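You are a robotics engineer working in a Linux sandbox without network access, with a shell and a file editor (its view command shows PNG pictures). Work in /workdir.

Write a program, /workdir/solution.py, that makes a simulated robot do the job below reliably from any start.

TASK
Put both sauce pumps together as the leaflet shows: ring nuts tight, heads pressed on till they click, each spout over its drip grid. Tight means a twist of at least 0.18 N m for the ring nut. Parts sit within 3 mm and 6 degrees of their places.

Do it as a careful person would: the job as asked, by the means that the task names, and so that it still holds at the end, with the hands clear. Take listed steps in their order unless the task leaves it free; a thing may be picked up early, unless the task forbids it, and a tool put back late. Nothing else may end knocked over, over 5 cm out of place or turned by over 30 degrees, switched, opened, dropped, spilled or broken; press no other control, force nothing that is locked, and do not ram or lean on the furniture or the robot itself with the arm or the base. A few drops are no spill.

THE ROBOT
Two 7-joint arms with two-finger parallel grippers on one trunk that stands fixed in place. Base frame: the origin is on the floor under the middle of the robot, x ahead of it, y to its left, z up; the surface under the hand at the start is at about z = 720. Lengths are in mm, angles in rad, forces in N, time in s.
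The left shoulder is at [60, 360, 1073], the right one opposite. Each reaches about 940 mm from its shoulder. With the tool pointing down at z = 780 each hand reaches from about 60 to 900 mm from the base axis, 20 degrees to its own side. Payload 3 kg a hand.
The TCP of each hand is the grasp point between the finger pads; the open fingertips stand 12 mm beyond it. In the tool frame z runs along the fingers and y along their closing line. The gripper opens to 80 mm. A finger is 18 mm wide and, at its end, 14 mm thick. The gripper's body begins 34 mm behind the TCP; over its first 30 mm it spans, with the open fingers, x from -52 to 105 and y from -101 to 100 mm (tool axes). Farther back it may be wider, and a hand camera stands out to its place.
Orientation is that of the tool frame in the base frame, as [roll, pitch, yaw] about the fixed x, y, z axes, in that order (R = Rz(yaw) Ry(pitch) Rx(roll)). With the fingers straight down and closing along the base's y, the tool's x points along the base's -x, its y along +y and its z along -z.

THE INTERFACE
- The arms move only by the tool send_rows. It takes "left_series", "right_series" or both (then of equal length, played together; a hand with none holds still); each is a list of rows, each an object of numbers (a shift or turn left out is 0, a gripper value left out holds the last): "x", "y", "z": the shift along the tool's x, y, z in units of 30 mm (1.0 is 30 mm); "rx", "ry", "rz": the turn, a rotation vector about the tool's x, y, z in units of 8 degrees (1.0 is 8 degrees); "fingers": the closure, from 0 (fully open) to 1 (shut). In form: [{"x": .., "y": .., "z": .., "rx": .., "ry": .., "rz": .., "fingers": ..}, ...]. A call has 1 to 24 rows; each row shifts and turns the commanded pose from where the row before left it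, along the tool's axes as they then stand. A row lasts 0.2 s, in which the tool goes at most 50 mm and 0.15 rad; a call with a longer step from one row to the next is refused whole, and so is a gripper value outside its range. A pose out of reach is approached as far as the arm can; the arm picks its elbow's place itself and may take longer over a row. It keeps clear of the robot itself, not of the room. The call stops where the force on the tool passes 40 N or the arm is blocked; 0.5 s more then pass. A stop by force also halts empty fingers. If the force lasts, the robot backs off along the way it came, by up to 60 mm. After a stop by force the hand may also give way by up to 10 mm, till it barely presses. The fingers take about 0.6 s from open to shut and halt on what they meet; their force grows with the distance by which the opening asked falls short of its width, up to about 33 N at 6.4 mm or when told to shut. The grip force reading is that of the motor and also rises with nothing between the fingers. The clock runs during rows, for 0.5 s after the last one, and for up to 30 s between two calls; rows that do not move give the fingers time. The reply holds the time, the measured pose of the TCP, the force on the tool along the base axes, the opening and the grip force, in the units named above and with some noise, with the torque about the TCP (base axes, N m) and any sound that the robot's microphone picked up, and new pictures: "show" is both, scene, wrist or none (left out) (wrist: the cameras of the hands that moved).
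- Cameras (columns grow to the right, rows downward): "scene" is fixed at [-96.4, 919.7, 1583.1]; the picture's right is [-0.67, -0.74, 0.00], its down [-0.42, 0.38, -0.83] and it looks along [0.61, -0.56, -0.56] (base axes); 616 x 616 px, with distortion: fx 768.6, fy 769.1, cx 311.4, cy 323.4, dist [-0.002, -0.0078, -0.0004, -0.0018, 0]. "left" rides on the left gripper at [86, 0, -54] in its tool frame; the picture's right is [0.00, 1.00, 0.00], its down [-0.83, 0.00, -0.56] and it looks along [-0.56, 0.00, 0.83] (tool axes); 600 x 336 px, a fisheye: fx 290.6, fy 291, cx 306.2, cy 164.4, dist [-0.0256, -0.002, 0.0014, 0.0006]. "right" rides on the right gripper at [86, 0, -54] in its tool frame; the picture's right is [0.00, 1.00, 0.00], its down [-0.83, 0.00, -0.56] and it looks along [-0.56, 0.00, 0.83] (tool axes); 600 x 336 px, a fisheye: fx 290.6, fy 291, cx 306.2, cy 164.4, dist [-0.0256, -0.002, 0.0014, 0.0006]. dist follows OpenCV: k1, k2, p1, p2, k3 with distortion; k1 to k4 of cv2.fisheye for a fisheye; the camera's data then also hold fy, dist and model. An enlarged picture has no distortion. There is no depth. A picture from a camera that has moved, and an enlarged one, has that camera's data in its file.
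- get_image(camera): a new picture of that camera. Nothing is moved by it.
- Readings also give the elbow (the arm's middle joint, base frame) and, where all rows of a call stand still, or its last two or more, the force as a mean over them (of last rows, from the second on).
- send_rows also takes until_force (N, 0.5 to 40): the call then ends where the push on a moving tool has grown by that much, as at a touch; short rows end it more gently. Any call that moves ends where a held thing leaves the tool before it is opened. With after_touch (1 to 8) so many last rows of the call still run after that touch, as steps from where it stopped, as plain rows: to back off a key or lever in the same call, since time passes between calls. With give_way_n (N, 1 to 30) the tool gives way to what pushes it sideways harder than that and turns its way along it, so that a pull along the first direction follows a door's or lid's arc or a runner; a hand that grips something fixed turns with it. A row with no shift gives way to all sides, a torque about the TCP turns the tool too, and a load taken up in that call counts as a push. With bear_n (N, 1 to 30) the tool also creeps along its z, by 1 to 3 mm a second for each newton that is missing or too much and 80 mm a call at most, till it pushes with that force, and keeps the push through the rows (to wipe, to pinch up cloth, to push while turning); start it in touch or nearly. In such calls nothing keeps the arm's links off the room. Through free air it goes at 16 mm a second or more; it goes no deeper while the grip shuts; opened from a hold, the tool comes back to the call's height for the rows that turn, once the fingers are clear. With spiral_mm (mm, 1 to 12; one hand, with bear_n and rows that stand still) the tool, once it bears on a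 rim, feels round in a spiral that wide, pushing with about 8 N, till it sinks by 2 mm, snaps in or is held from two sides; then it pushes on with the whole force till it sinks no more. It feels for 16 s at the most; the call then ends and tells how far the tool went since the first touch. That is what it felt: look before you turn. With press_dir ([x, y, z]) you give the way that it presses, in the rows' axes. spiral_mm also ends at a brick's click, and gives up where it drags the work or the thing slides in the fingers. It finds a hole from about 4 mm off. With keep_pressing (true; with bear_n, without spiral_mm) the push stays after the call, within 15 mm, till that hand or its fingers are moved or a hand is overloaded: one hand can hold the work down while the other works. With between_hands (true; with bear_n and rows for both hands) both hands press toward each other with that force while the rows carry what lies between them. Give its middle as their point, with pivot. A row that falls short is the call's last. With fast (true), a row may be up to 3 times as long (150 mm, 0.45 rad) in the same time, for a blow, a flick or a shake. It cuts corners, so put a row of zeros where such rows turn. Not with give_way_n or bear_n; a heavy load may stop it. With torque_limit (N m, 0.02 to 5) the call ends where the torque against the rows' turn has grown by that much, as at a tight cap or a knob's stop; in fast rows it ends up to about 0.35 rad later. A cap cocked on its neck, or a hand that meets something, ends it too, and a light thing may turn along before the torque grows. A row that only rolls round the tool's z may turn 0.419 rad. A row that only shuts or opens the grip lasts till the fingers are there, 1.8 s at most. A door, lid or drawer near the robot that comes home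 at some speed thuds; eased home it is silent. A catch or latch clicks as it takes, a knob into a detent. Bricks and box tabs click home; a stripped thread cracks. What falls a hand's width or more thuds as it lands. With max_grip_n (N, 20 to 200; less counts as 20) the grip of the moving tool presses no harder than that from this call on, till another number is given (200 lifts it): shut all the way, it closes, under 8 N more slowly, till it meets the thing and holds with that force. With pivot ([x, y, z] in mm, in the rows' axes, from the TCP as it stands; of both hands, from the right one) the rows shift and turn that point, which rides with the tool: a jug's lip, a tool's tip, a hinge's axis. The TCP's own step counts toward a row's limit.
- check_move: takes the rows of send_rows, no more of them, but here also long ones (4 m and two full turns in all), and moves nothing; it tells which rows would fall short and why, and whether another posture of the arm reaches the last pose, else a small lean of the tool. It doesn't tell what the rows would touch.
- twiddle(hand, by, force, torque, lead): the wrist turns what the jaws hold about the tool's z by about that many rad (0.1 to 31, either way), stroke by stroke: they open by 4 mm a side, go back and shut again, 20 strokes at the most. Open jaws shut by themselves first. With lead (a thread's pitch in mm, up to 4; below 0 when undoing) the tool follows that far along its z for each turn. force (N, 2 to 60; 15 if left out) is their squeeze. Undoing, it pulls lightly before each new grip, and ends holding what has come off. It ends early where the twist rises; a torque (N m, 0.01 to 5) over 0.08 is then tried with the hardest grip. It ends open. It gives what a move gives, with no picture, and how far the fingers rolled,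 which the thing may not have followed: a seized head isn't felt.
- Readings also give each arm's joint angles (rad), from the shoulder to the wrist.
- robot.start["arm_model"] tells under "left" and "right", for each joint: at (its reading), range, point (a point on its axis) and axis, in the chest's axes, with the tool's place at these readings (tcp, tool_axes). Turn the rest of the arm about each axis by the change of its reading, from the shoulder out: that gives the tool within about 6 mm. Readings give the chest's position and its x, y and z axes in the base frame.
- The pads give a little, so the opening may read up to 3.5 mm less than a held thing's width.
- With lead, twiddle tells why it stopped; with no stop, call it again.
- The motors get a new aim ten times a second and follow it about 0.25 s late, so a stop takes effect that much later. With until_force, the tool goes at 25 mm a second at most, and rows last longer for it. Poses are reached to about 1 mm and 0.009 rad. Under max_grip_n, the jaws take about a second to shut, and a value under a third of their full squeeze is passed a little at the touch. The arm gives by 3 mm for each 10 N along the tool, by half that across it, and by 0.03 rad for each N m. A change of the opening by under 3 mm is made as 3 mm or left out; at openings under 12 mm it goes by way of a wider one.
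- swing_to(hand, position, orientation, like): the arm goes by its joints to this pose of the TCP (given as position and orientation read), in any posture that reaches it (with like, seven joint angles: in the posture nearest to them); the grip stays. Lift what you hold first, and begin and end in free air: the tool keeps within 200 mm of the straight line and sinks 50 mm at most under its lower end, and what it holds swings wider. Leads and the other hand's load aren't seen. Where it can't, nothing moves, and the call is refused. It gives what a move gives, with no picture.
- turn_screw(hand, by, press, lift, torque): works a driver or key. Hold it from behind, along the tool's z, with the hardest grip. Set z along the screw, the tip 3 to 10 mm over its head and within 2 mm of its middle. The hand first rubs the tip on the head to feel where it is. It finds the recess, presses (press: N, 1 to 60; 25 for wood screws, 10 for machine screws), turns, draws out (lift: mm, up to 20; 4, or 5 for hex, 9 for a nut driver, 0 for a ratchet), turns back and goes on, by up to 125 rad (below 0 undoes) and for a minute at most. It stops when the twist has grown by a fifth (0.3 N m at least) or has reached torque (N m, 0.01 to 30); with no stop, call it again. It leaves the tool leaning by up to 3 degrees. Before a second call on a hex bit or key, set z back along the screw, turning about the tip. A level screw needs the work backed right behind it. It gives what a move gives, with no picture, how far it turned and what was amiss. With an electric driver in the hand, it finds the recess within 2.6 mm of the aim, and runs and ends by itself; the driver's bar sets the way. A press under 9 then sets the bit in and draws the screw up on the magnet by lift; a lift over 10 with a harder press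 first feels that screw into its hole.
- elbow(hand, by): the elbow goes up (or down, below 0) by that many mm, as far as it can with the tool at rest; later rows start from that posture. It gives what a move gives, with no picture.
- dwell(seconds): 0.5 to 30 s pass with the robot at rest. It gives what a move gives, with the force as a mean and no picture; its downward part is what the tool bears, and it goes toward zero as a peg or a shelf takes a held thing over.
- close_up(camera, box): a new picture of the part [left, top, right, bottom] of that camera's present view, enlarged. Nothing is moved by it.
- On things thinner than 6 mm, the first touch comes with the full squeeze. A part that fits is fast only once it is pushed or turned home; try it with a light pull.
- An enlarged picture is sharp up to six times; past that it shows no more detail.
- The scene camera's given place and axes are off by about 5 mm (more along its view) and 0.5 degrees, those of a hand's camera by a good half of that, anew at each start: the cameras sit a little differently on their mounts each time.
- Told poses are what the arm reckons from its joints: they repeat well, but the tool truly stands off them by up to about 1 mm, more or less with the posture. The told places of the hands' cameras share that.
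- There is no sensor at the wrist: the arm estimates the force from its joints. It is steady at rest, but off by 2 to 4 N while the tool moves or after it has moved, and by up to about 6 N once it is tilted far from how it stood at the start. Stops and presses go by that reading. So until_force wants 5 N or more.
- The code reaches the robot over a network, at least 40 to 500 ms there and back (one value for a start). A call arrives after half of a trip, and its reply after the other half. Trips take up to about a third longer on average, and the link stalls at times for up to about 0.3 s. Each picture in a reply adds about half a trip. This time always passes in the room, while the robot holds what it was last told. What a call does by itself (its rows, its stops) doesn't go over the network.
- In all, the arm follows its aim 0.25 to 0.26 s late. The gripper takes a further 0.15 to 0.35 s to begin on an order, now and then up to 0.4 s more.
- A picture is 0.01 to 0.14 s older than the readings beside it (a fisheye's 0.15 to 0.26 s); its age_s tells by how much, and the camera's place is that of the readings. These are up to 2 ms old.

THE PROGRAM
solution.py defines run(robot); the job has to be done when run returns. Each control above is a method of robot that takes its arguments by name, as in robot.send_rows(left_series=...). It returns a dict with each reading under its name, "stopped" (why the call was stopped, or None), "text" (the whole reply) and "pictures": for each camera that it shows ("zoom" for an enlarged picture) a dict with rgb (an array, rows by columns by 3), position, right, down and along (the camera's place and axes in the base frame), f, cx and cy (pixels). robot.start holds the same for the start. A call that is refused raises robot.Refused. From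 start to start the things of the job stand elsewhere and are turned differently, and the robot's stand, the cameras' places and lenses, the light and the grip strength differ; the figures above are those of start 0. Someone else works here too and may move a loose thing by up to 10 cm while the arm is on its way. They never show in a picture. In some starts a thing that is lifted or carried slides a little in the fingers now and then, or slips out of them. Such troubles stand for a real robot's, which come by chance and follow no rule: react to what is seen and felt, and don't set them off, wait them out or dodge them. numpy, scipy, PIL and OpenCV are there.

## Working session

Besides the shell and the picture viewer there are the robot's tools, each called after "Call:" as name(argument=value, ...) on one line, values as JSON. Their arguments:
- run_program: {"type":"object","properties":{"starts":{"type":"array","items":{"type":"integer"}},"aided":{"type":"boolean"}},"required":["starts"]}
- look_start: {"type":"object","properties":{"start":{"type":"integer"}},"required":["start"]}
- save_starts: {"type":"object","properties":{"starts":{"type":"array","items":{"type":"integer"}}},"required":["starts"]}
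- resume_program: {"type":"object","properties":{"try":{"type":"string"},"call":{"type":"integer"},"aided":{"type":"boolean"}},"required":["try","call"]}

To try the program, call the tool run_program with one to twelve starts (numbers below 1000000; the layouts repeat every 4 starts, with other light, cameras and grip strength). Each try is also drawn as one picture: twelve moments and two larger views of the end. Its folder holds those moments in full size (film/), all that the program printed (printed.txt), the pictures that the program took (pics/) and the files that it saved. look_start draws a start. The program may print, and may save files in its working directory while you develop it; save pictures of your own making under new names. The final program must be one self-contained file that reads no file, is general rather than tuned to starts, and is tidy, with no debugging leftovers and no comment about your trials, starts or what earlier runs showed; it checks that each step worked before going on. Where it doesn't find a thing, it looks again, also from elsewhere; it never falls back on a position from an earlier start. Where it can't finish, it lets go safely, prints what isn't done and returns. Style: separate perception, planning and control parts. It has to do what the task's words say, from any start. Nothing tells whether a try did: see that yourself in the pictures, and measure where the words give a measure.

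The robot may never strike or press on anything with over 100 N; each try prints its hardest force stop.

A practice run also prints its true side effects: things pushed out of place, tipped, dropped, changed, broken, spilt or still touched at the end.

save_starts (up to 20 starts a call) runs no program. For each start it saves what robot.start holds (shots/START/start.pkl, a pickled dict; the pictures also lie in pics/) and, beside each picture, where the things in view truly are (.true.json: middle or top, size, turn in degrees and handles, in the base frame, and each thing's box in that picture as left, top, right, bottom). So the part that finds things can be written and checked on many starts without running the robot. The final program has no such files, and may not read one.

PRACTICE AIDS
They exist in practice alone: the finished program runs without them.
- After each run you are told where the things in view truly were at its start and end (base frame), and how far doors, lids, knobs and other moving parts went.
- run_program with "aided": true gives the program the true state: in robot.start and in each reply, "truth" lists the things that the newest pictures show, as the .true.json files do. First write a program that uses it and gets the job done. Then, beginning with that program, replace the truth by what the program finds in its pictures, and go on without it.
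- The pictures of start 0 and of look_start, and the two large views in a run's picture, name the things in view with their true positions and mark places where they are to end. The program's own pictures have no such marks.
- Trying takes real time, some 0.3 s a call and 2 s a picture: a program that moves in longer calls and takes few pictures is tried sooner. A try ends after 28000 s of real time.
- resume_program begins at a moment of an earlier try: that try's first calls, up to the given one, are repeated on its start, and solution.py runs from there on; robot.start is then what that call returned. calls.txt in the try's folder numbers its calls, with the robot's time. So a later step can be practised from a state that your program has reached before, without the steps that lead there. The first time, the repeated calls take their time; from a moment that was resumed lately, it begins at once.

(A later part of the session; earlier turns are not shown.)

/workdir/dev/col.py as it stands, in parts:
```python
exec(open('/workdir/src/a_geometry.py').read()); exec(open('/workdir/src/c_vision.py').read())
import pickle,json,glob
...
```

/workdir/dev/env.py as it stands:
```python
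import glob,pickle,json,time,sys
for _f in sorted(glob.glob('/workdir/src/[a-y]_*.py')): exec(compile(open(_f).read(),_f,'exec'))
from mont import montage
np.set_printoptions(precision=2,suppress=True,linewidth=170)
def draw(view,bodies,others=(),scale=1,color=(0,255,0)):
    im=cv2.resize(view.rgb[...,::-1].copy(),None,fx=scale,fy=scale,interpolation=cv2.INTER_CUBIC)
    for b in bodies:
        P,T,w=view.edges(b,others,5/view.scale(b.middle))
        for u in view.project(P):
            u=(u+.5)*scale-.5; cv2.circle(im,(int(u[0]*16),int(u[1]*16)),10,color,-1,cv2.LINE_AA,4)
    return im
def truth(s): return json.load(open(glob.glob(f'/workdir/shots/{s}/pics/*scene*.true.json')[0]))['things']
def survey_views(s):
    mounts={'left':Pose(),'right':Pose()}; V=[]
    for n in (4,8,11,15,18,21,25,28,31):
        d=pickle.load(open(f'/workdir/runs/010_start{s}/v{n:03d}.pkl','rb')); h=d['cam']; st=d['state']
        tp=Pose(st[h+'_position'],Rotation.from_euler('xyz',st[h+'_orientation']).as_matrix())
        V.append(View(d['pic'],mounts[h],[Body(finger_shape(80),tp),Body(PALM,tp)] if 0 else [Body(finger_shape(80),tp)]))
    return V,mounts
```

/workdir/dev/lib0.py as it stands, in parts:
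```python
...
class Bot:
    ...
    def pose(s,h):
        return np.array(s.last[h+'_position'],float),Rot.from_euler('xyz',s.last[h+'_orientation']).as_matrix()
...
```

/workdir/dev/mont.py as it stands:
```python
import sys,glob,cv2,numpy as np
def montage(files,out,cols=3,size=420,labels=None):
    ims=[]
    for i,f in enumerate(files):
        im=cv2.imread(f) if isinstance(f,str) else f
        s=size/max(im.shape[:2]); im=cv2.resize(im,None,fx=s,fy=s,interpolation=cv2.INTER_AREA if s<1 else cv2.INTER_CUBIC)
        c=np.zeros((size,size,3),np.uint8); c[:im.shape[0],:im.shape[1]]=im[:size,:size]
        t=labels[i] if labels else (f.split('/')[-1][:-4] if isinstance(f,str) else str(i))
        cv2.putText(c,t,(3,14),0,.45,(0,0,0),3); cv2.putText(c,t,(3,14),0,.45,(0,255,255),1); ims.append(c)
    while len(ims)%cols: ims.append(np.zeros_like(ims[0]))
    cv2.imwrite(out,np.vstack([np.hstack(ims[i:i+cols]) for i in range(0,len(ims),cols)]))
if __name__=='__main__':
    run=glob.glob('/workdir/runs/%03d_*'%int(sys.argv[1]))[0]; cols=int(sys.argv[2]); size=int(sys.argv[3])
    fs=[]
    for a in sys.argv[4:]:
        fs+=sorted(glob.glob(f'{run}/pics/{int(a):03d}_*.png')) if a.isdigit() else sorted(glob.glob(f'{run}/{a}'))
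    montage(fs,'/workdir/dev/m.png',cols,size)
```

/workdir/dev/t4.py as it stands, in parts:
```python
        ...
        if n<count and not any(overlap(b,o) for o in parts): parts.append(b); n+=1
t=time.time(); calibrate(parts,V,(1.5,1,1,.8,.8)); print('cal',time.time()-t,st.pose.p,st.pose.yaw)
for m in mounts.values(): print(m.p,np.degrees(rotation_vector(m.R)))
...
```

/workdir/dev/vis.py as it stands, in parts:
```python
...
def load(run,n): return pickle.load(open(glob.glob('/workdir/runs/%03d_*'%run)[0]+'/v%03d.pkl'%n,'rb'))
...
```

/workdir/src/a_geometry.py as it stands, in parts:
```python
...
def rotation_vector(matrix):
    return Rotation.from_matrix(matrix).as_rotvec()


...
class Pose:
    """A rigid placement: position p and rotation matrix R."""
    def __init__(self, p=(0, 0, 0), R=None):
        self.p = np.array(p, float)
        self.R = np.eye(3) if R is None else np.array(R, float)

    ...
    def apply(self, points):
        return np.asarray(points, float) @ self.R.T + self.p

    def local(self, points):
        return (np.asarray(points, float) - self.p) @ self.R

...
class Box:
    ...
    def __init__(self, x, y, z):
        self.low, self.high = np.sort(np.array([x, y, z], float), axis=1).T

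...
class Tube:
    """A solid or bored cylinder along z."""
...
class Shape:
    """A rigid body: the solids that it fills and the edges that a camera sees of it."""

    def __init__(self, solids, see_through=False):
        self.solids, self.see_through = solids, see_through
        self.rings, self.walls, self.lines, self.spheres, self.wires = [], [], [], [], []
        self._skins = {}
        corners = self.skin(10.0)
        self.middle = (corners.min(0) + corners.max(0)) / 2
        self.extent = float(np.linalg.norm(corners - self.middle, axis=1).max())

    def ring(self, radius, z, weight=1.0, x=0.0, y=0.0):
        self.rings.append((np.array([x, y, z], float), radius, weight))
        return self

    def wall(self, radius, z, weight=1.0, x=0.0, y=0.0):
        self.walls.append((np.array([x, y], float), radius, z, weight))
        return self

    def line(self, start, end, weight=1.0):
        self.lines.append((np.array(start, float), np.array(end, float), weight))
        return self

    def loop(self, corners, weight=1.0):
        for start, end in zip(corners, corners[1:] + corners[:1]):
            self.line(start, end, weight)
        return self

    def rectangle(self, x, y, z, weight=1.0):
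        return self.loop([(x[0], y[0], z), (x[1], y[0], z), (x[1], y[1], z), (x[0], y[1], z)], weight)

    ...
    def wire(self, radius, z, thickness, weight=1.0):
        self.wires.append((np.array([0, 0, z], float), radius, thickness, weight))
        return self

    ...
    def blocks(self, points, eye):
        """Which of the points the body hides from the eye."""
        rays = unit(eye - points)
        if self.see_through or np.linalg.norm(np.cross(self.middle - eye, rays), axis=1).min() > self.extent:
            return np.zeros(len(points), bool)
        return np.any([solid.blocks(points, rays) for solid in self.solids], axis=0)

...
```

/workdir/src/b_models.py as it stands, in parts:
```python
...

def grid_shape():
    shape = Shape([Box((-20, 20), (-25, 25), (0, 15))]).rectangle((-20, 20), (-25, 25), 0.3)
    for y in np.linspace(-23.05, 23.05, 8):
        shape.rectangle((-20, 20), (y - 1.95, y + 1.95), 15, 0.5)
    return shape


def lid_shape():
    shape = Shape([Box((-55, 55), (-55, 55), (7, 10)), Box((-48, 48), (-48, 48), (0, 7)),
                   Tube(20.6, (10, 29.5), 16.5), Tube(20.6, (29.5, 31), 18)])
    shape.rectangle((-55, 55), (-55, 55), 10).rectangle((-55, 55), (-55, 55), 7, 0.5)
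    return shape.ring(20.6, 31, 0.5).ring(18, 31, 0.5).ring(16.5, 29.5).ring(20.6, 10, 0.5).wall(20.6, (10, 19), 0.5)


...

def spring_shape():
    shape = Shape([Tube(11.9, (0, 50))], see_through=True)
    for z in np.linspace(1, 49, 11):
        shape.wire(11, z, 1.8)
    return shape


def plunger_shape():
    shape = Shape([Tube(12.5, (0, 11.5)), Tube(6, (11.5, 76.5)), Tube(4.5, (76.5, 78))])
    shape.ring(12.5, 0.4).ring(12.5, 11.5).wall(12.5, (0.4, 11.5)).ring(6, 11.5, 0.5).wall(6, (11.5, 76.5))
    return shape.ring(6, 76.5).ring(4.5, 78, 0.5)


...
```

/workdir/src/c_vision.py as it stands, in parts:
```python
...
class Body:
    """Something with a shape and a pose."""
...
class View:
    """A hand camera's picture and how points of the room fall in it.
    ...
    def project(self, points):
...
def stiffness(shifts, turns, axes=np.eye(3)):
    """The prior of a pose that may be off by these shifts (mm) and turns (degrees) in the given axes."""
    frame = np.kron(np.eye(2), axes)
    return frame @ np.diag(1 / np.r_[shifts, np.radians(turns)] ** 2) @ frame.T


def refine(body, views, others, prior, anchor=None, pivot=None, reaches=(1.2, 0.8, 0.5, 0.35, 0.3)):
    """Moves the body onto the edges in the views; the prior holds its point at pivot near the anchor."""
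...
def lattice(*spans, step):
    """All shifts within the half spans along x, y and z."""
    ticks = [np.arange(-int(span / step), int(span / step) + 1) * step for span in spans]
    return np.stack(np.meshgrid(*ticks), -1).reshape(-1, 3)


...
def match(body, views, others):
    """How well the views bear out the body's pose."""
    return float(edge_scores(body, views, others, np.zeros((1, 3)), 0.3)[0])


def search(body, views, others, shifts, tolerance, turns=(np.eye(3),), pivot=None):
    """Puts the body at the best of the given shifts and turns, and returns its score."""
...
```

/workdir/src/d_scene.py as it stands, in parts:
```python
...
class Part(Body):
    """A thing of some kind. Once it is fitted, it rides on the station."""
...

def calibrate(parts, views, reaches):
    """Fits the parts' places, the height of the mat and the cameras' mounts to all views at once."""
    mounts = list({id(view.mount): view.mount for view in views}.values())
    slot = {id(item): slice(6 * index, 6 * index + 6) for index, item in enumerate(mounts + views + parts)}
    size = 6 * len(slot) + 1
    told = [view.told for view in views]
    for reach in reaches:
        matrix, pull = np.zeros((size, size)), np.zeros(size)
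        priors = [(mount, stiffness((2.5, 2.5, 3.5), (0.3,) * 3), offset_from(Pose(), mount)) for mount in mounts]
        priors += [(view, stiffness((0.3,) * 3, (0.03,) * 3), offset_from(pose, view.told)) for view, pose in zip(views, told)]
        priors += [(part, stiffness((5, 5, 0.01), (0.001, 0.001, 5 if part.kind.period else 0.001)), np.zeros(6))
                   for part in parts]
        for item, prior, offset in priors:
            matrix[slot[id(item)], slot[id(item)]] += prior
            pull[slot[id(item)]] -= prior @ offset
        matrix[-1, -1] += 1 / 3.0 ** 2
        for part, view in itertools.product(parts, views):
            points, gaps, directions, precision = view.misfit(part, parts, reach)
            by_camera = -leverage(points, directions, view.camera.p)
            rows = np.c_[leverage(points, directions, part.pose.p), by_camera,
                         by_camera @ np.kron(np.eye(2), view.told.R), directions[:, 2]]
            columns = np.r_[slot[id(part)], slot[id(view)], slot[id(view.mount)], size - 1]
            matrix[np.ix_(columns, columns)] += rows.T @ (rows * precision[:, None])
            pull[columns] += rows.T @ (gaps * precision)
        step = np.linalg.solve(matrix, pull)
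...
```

View /workdir/dev/m.png

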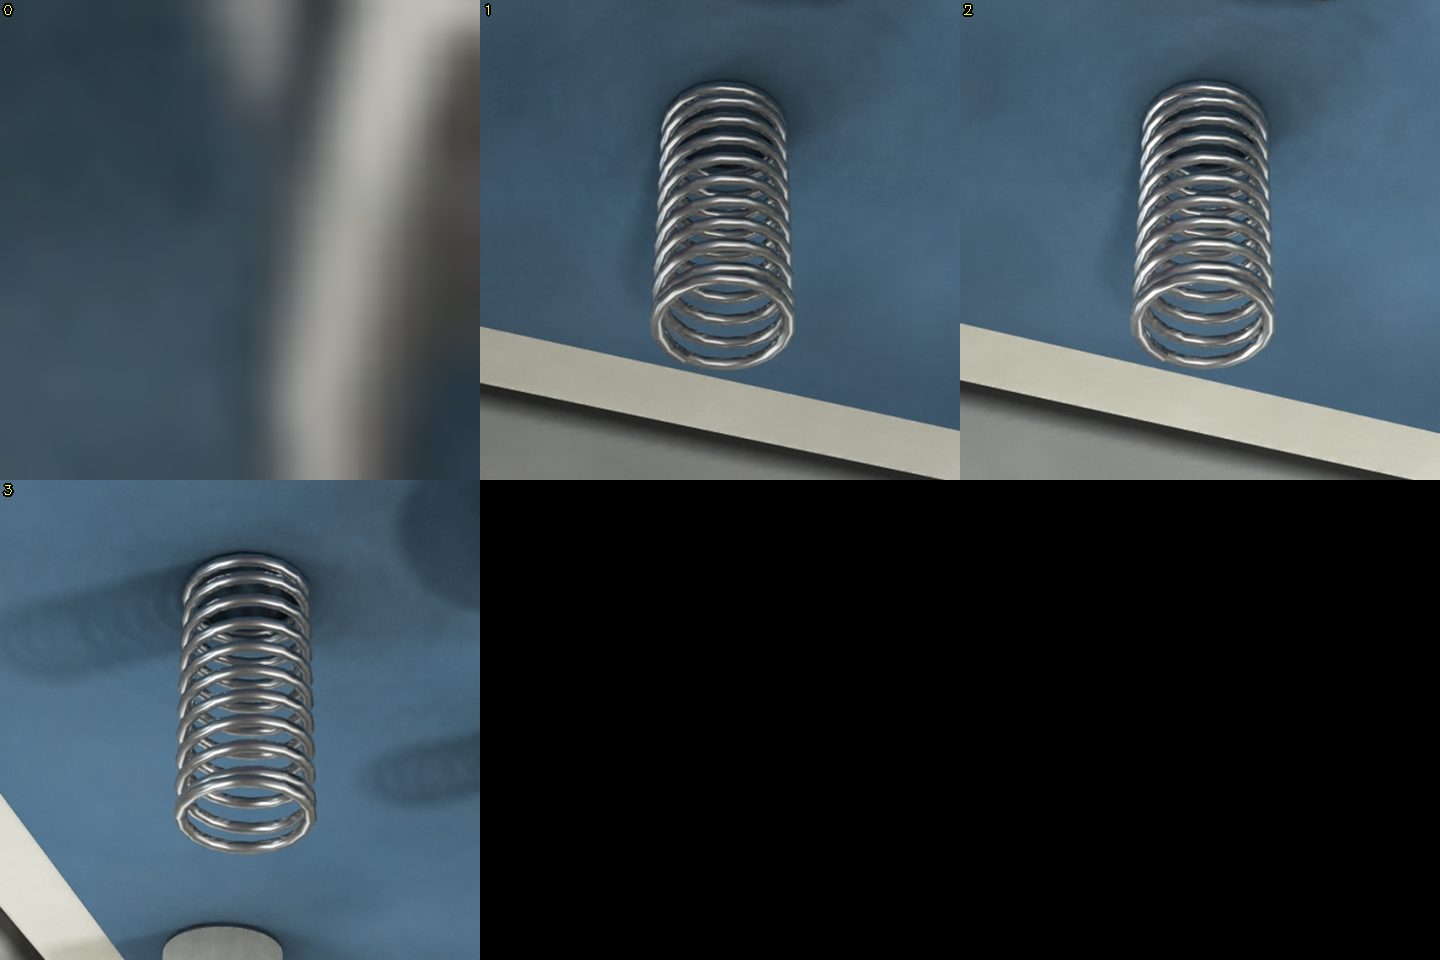

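```bash
cd /workdir/src; python3 - <<'E'
s=open('a_geometry.py').read()
s=s.replace('''    def __init__(self, solids, see_through=False):
        self.solids, self.see_through = solids, see_through
''','''    def __init__(self, solids):
        self.solids = solids
''').replace("if self.see_through or np","if np")
open('a_geometry.py','w').write(s)
s=open('b_models.py').read()
a=s.index('def spring_shape'); b=s.index('def plunger_shape')
s=s[:a]+'''def spring_shape():
    shape = Shape([Tube(10.4, (1.5, 48), 10.2), Tube(11.7, (3, 46), 10.2)]).wall(11.75, (3, 46))
    for z in range(8, 44, 5):
        shape.ring(11.75, z, 0.15)
    return shape.wire(11, 48.7, 1.9).ring(11.8, 0.7)


'''+s[b:]
s=s.replace("Shape([Tube(10.4, (1.5, 48), 10.2), Tube(11.7, (3, 46), 10.2)])","Shape([Tube(11.7, (0, 47), 10.2), Tube(10.1, (47, 50), 10)])")
open('b_models.py','w').write(s)
E
cd ../dev; for s in 8 17; do python3 t4.py $s > o$s.txt & done; wait;  for s in 10 3; do python3 t4.py $s > o$s.txt & done; wait; tail -n 16 o17.txt; tail -n 5 o8.txt o10.txt o3.txt
```

```text
[1.47 0.01 2.01] [-0.2  -0.06  0.08]
lid 0.88@846,405 0.83@845,-31 0.30@834,-30 0.20@971,398 0.10@954,405 0.10@959,355 7.8s
barrel 0.77@869,-185 0.66@945,540 0.19@561,634 0.17@555,-130 0.15@558,529 0.11@918,644 1.6s
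ring nut 0.89@725,-36 0.88@742,411 0.40@605,72 0.40@604,62 0.37@635,266 0.21@914,655 1.2s
drip grid 0.84@638,274 0.79@608,64 0.79@608,67 0.53@636,270 0.43@977,245 0.32@974,145 17.1s
red head 0.91@604,-48 0.85@605,-50 0.79@606,-45 0.20@695,547 0.19@722,604 0.15@718,591 4.1s
yellow head 0.92@650,378 0.60@650,369 0.13@813,539 3.3s
red plunger 0.76@708,564 0.1s
yellow plunger 0.75@816,536 0.2s
ball 0.81@602,153 0.79@587,194 0.2s
portion collar 0.93@662,57 0.91@742,28 0.67@587,193 0.21@955,483 0.18@756,590 0.18@826,589 1.1s
spring 0.57@704,-140 0.52@790,-150 0.22@998,-41 0.18@794,529 0.18@1000,116 0.16@716,533 2.1s
cal 1.7703313827514648 [790.87 208.63 721.41] -3.6989161500105143
[ 1.65  3.19 -3.85] [-0.14  0.34 -0.02]
[0.83 0.21 2.57] [-0.19  0.02  0.04]
ation [0.9 0.6]; lid [1.6 0.3]; lid [ 0.9 -0.6]; arrel [ 1.5 -1.7]; arrel [0.9 0.2]; g nut [1.5 0.4];  grid [1.2 0.2];  grid [ 1.1 -3.5]; unger [1.6 0.9]; unger [1.7 1.1]; ball [0.1 0.8]; ball [ 1.  -0.1]; ollar [ 0.4 -0.1]; ollar [ 1.  -0.5]; pring [ 0.7 -0.3]; pring [ 1.3 -1.6]; 
==> o8.txt <==
spring 0.55@776,-67 0.55@713,-128 0.39@708,-125 0.21@1000,398 0.16@922,-226 0.15@849,592 2.0s
cal 1.8744051456451416 [767.08 184.69 721.79] 3.0985152469557855
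[-3.46 -1.62 -0.81] [ 0.15  0.27 -0.03]
[ 1.81 -0.59 -5.68] [-0.15  0.06 -0.05]
ation [0.1 0.7]; lid [-0.1  1.4]; lid [-0.1  0.9]; arrel [ 1.  -2.2]; arrel [0.1 1.9]; g nut [-0.7  1.4];  grid [-0.5  0.6];  grid [0.  1.1]; unger [-0.3  1.2]; unger [-0.8  2. ]; ball [-0.2  0.6]; ball [-0.3  1. ]; ollar [ 1.1 -0.5]; ollar [0.  0.5]; pring [ 1.3 -0.9]; pring [ 1.3 -0.8]; 

==> o10.txt <==
spring 0.61@782,-140 0.51@780,-189 0.27@870,560 0.24@920,581 0.21@730,16 0.17@984,-20 2.4s
cal 1.6409623622894287 [820.97 187.15 720.3 ] -14.42785744993222
[ 1.44 -1.97 -2.67] [ 0.21 -0.1   0.17]
[-1.84 -0.07  3.28] [-0.07 -0.01 -0.01]
ation [ 1.  -0.9]; lid [ 1.  -0.5]; lid [ 1.5 -0.3]; arrel [ 2.2 -1.3]; arrel [ 2.3 -1.4]; g nut [ 1.1 -0.5];  grid [ 0.7 -3.9];  grid [1.4 0. ]; unger [ 1.5 -0.3]; unger [1.  0.7]; ball [ 1.4 -0.3]; ball [0.9 0.1]; ollar [ 1.2 -0.3]; ollar [ 1.1 -0.1]; pring [ 2.5 -0.8]; pring [ 0.2 -1.3]; 

==> o3.txt <==
spring 0.54@798,-149 0.45@753,-178 0.15@743,527 0.12@853,592 0.07@827,579 -0.00@908,-180 1.9s
cal 1.6038451194763184 [817.68 199.28 720.01] -5.614101893238665
[ 1.19  0.83 -4.33] [ 0.16 -0.04  0.09]
[-1.16  0.1   1.38] [ 0.17 -0.24 -0.02]
ation [1.7 1.3]; lid [1.8 0.5]; lid [2.4 1.7]; arrel [ 1.9 -0.2]; arrel [2.9 2.4]; g nut [2.3 1.3];  grid [2.3 1.7];  grid [0.5 4.5]; unger [2.5 2.5]; unger [3.  1.9]; ball [1.8 0.7]; ball [1.9 1.3]; ollar [1.4 1. ]; ollar [1.7 0. ]; pring [2.2 0.1]; pring [ 2.5 -0.1]; 
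```

```bash
cd /workdir/dev; python3 - <<'E'
import json,glob
for s in (1,5,2,3):
    print([(t['name'][-6:],t['foot_top_z'][0]) for t in json.load(open(glob.glob(f'/workdir/shots/{s}/pics/*scene*.true.json')[0]))['things'] if t['foot_top_z'][0]!=723])
E
cat > t5.py <<'E'
from env import *
ims=[]
for s in (10,3):
    V,mounts=survey_views(s); T=truth(s)
    parts=[Part({k.name:k for k in [STATION]+[k for k,_ in INVENTORY]}[n],Pose(p,R)) for n,p,R in pickle.load(open(f'lay{s%4}.pkl','rb'))]
    calibrate([p for p in parts if p.kind is not GRID],V,(6,4,3,2,1.5,1,1))
    g=min([p for p in parts if p.kind is GRID],key=lambda p:p.pose.p[1])
    for v in (V[0],V[1],V[3]):
        u=v.project(g.middle).astype(int); x,y=np.clip(u,55,545)*4
        v.rgb=(255*(v.rgb/255)**.6).astype(np.uint8)
        ims.append(draw(v,[g],scale=4)[y-220:y+220,x-220:x+220])
montage(ims,'m.png',3,440)
E
python3 t5.py
```

```text
[('barrel', 720.0), ('e ball', 730.0), ('e ball', 730.0)]
[('barrel', 720.0), ('e ball', 730.0), ('e ball', 730.0)]
[('e ball', 730.0), ('e ball', 730.0)]
[('e ball', 730.0), ('e ball', 730.0)]
```

View /workdir/dev/m.png

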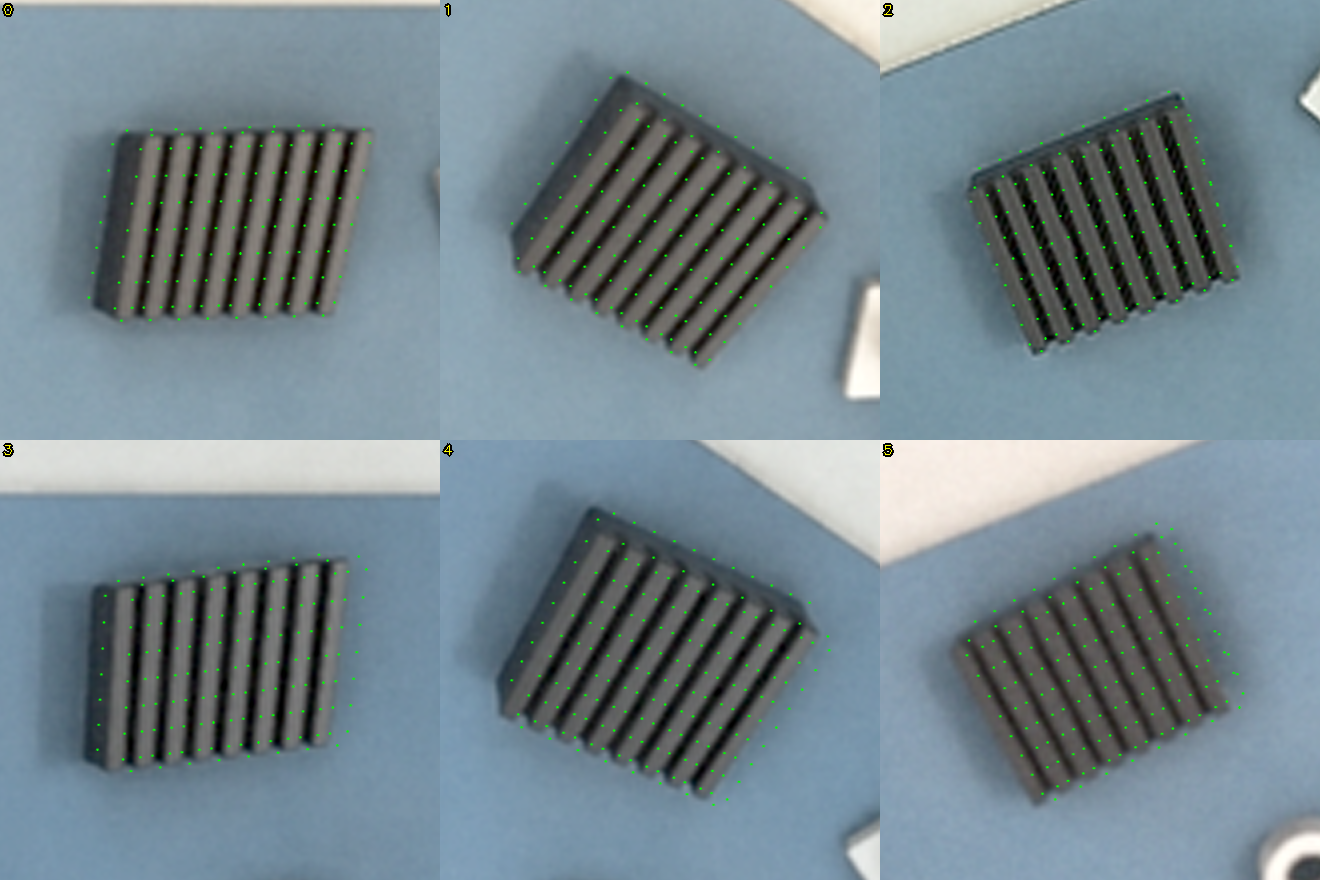

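```bash
cd /workdir/src; python3 - <<'E'
s=open('b_models.py').read()
a=s.index('def grid_shape'); b=s.index('def lid_shape')
s=s[:a]+'''def grid_shape():
    shape = Shape([Box((-20, 20), (-25, 25), (0, 15))]).rectangle((-20, 20), (-25, 25), 0.3)
    for x, y in itertools.product((-20, 20), (-25, 25)):
        shape.line((x, y, 0), (x, y, 15), 0.5).line((0, y, 15), (x, y, 15), 1.5)
    for x, y in itertools.product((-20, 20), np.linspace(-23.05, 23.05, 8)):
        shape.line((x, y - 1.95, 15), (x, y + 1.95, 15))
    return shape


'''+s[b:]
open('b_models.py','w').write(s)
E
cd ../dev; sed -i 's/^t=time.time(); calibrate(parts,V,(1.5,1,1,.8,.8))/t=time.time(); calibrate(parts,V,(3,2,1.5,1,1,.8,.8),723.0)/' t4.py
python3 - <<'E'
s=open('/workdir/src/d_scene.py').read()
s=s.replace('''def calibrate(parts, views, reaches):
    """Fits the parts' places, the height of the mat and the cameras' mounts to all views at once."""''','''def calibrate(parts, views, reaches, height=None):
    """Fits the parts' places and the cameras' mounts to all views at once; height is the first part's, if known."""''')
s=s.replace('''        matrix[-1, -1] += 1 / 3.0 ** 2
''','''        matrix[-1, -1] += 0.1 if height is None else 1e6
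        pull[-1] += 0 if height is None else 1e6 * (height - parts[0].pose.p[2])
''')
open('/workdir/src/d_scene.py','w').write(s)
E
for s in 8 17; do python3 t4.py $s > o$s.txt & done; wait;  for s in 10 3; do python3 t4.py $s > o$s.txt & done; wait; for s in 8 17 10 3; do grep -h '^drip\|^ring' o$s.txt; tail -n 4 o$s.txt; done
```

```text
ring nut 0.85@713,389 0.84@705,-53 0.40@617,362 0.39@614,51 0.17@614,655 0.16@882,-246 1.2s
drip grid 0.70@617,46 0.69@618,370 0.69@618,370 0.32@598,646 0.32@870,670 0.30@620,654 11.2s
cal 2.176602602005005 [766.89 184.17 723.  ] 3.0867444756971514
[-3.67 -1.11 -1.84] [ 0.14  0.24 -0.  ]
[ 2.01 -0.14 -7.71] [-0.12  0.08 -0.05]
ation [-0.1  0.2]; lid [-0.3  0.8]; lid [-0.4  0.1]; arrel [ 0.9 -1.5]; arrel [0.2 1.4]; g nut [-0.8  0.9];  grid [-0.8  0.3];  grid [-0.3  0.6]; unger [-0.4  0.8]; unger [-0.8  1.5]; ball [-0.5  0.6]; ball [-0.5  0.1]; ollar [ 0.7 -0.4]; ollar [-0.3 -0.1]; pring [ 1.1 -1.2]; pring [ 1.  -1.2]; 
ring nut 0.89@725,-36 0.88@742,411 0.40@605,72 0.40@604,62 0.37@635,266 0.21@914,655 1.3s
drip grid 0.78@638,274 0.68@608,67 0.68@608,67 0.44@606,76 0.33@867,-246 0.26@829,-247 10.8s
cal 2.185337781906128 [790.95 208.38 723.  ] -3.702823952749823
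[ 1.48  4.17 -5.09] [-0.14  0.33 -0.01]
[0.48 1.2  1.36] [-0.19  0.03  0.04]
ation [0.9 0.4]; lid [1.7 0.1]; lid [ 0.9 -0.9]; arrel [ 1.5 -2. ]; arrel [ 1.  -0.1]; g nut [1.6 0.2];  grid [1.  0.1];  grid [ 0.9 -0.1]; unger [1.7 0.7]; unger [1.8 0.8]; ball [0.2 0.5]; ball [ 1.1 -0.3]; ollar [ 0.4 -0.4]; ollar [ 1.  -0.8]; pring [ 0.6 -0.7]; pring [ 1.7 -2.1]; 
ring nut 0.91@701,367 0.86@720,-46 0.63@721,-50 0.45@598,339 0.40@619,94 0.23@615,667 1.1s
drip grid 0.79@599,345 0.69@622,86 0.60@597,346 0.39@1001,3 0.34@876,650 0.34@619,656 10.1s
cal 2.3625123500823975 [821.02 186.7  723.  ] -14.481044722270763
[ 1.27 -0.27 -4.75] [ 0.21 -0.12  0.21]
[-2.31  1.78  1.58] [-0.1  -0.    0.06]
ation [ 1.  -1.3]; lid [ 0.9 -1. ]; lid [ 1.7 -0.8]; arrel [ 1.9 -1.7]; arrel [ 1.9 -1.7]; g nut [ 1.3 -0.8];  grid [ 0.9 -0.6];  grid [ 1.4 -0.4]; unger [ 1.8 -0.6]; unger [1.4 0.4]; ball [ 1.4 -0.5]; ball [ 1.  -0.1]; ollar [ 1.  -0.7]; ollar [ 1.2 -0.4]; pring [ 2.4 -1.2]; pring [ 1.2 -2.1]; 
ring nut 0.89@767,423 0.89@669,-49 0.89@669,-49 0.63@670,-53 0.41@611,69 0.36@646,321 1.2s
drip grid 0.76@644,327 0.58@612,78 0.50@612,69 0.47@643,331 0.25@855,-241 0.23@869,-240 10.6s
cal 2.5573620796203613 [817.95 198.92 723.  ] -5.614622058307539
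[ 1.03  2.85 -6.58] [ 0.17 -0.06  0.1 ]
[-1.73  2.02 -0.87] [ 0.17 -0.22 -0.03]
ation [2.  0.9]; lid [2.1 0.1]; lid [2.7 1.3]; arrel [ 2.1 -0.6]; arrel [3.1 1.9]; g nut [2.6 1. ];  grid [2.4 1.3];  grid [1.3 1.7]; unger [2.8 2.1]; unger [3.2 1.5]; ball [1.9 0.4]; ball [2.1 1. ]; ollar [1.6 0.6]; ollar [ 1.9 -0.4]; pring [ 2.4 -0.4]; pring [ 2.7 -0.7]; 
```

```bash
cd /workdir/dev; cat > t5.py <<'E'
from env import *
ims=[]
def pads(w):
    s=Shape([Box((-8.9,8.9),(g*(w/2+.4),g*(w/2+10)),(-8.9,8.9)) for g in(-1,1)])
    for g in(-1,1):
        y=g*(w/2+.3); s.loop([(-9,y,-9),(9,y,-9),(9,y,9),(-9,y,9)]); s.line((9,y,9),(9,y+g*10,9))
    return s
for s in (8,17,10,3):
    V,mounts=survey_views(s); T=truth(s)
    parts=[Part({k.name:k for k in [STATION]+[k for k,_ in INVENTORY]}[n],Pose(p,R)) for n,p,R in pickle.load(open(f'lay{s%4}.pkl','rb'))]
    calibrate(parts,V,(6,4,3,2,1.5,1,1),723.)
    d=pickle.load(open(f'/workdir/runs/010_start{s}/v032.pkl','rb')); st=d['state']; h='left'
    tp=Pose(st[h+'_position'],Rotation.from_euler('xyz',st[h+'_orientation']).as_matrix())
    v=View(d['pic'],mounts[h]); v.rgb=(255*np.clip((v.rgb/255)**.6*1.3,0,1)).astype(np.uint8); print(v.rgb.shape,st['left_grip_width'],tp.local(v.told.p))
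    im=draw(v,[Body(pads(st['left_grip_width']),tp)],scale=3); H=im.shape[0]
    u=v.project(tp.apply([[0,-45,0],[0,45,0]]))*3
    for x,y in u.astype(int):
        x=np.clip(x,200,im.shape[1]-200); y=np.clip(y,200,H-200); ims.append(im[y-200:y+200,x-200:x+200])
montage(ims,'m.png',4,400)
E
python3 t5.py
```

```text
(600, 600, 3) 80.0 [ 87.58   0.84 -53.14]
(600, 600, 3) 80.0 [ 85.19   0.35 -52.61]
(600, 600, 3) 79.9 [ 85.77  -1.12 -53.39]
(600, 600, 3) 80.1 [ 85.91  -1.03 -52.81]
```

View /workdir/dev/m.png

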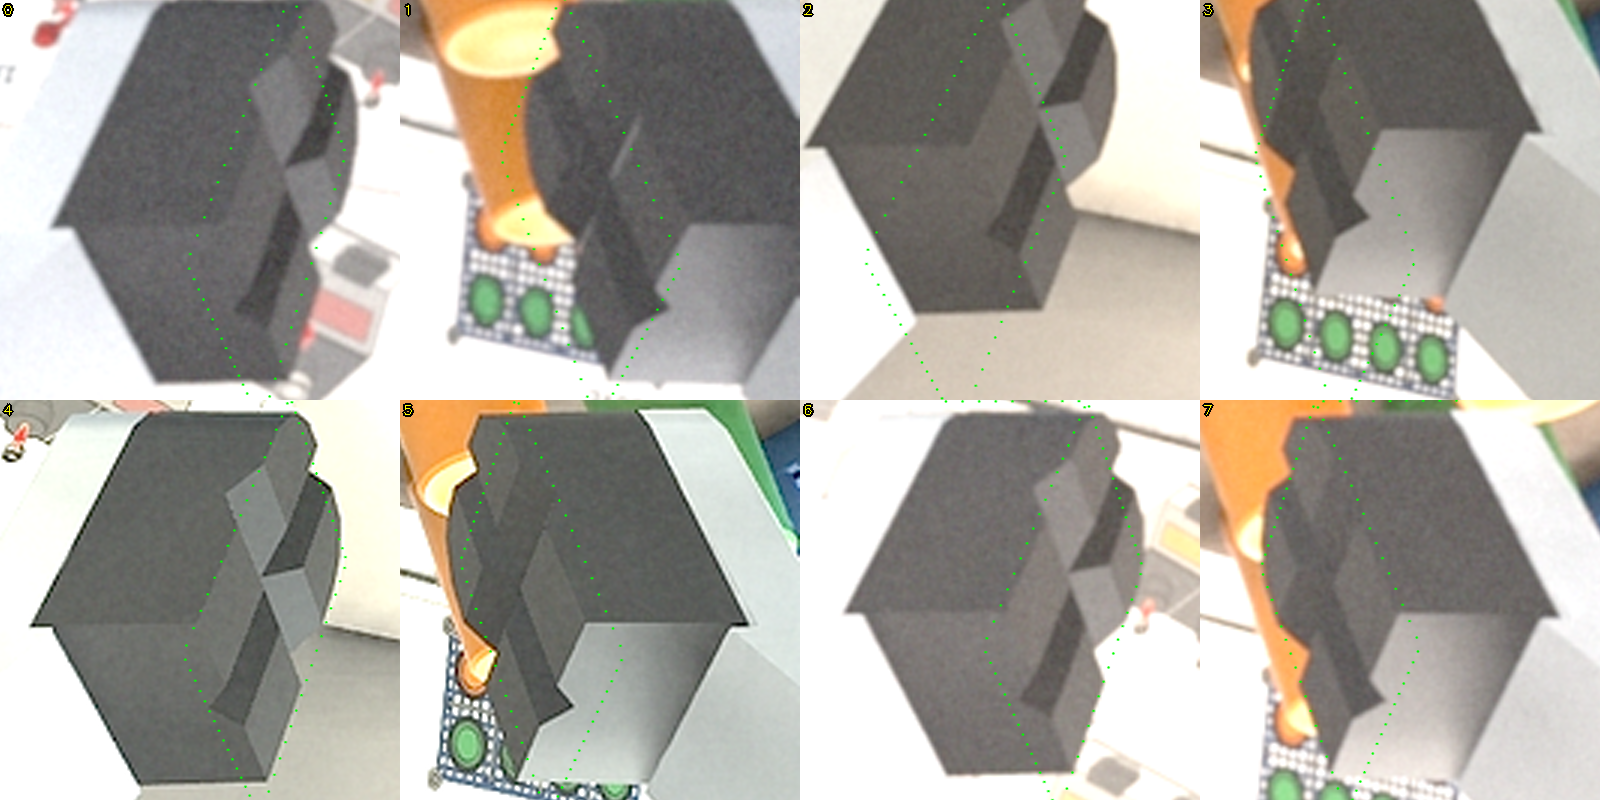

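```bash
cd /workdir/dev; cat > t5.py <<'E'
from env import *
ims=[]
def pads(w,a=10.3,b=9.4):
    s=Shape([Box((-1,1),(-1,1),(-1,1))])
    for g in(-1,1):
        y=lambda d:g*(w/2+d)
        s.line((9,y(a),-8),(9,y(a),8)); s.line((9,y(2),9),(9,y(9),9)); s.line((-9,y(2),-9),(-9,y(8),-9)); s.line((8,y(b),-9),(-8,y(b),-9))
    return s
for s in (8,17,10,3):
    V,mounts=survey_views(s); T=truth(s)
    parts=[Part({k.name:k for k in [STATION]+[k for k,_ in INVENTORY]}[n],Pose(p,R)) for n,p,R in pickle.load(open(f'lay{s%4}.pkl','rb'))]
    calibrate(parts,V,(6,5,4,3,2,1.5,1,1,1,1),723.)
    for h,v in (('right',V[0]),('left',V[3])):
        tp=v.fingers[0].pose; v.fingers=[]; m=mounts[h]
        B=Body(pads(80),tp); search(B,[v],[],lattice(8,4,8,step=.5)@tp.R.T,.6); refine(B,[v],[],stiffness((9,9,9),(.01,)*3),reaches=(.5,.3,.3))
        print(s,h,'f',v.focal,'told',tp.local(v.told.p),'mount',m.p,np.degrees(rotation_vector(m.R)),'fingers seen at',tp.local(B.pose.p),round(match(B,[v],[]),2))
        ims.append(draw(v,[B],scale=2)[740:1040,180:1020])
cv2.imwrite('m.png',np.vstack([np.hstack(ims[i:i+2]) for i in range(0,8,2)]))
E
python3 t5.py
```

```text
8 right f [383.1 383.1] told [ 85.33  -1.35 -54.  ] mount [ 2.72 -1.01 -8.35] [-0.16  0.01 -0.03] fingers seen at [-1.51 -0.95  3.36] 0.67
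8 left f [383.1 383.1] told [ 87.52  -0.34 -52.8 ] mount [-4.18 -1.43 -1.89] [0.13 0.25 0.03] fingers seen at [-1.07 -0.34  3.27] 0.74
17 right f [383.1 383.1] told [ 87.32  -0.07 -53.68] mount [0.34 2.21 0.85] [-0.11  0.03  0.12] fingers seen at [-1.85 -0.36  2.55] 0.68
17 left f [383.1 383.1] told [ 85.78   1.26 -52.87] mount [ 3.86  2.15 -3.21] [-0.31 -0.07 -0.26] fingers seen at [-1.75  2.43  6.23] 0.68
10 right f [383.1 383.1] told [ 86.33   0.87 -53.87] mount [-2.3   2.14  1.79] [-0.08  0.    0.08] fingers seen at [-1.47  0.03  4.11] 0.68
10 left f [383.1 383.1] told [ 85.03  -0.36 -53.43] mount [ 1.35 -0.27 -4.74] [ 0.21 -0.13  0.21] fingers seen at [-2.95 -0.03  3.48] 0.68
3 right f [383.1 383.1] told [ 86.32   0.88 -53.79] mount [-1.77  1.88 -0.74] [ 0.16 -0.2  -0.02] fingers seen at [-3.   -0.96  3.51] 0.66
3 left f [383.1 383.1] told [ 85.15  -0.29 -52.75] mount [ 1.09  2.77 -6.6 ] [ 0.16 -0.07  0.11] fingers seen at [-2.42  0.57  3.62] 0.66
```

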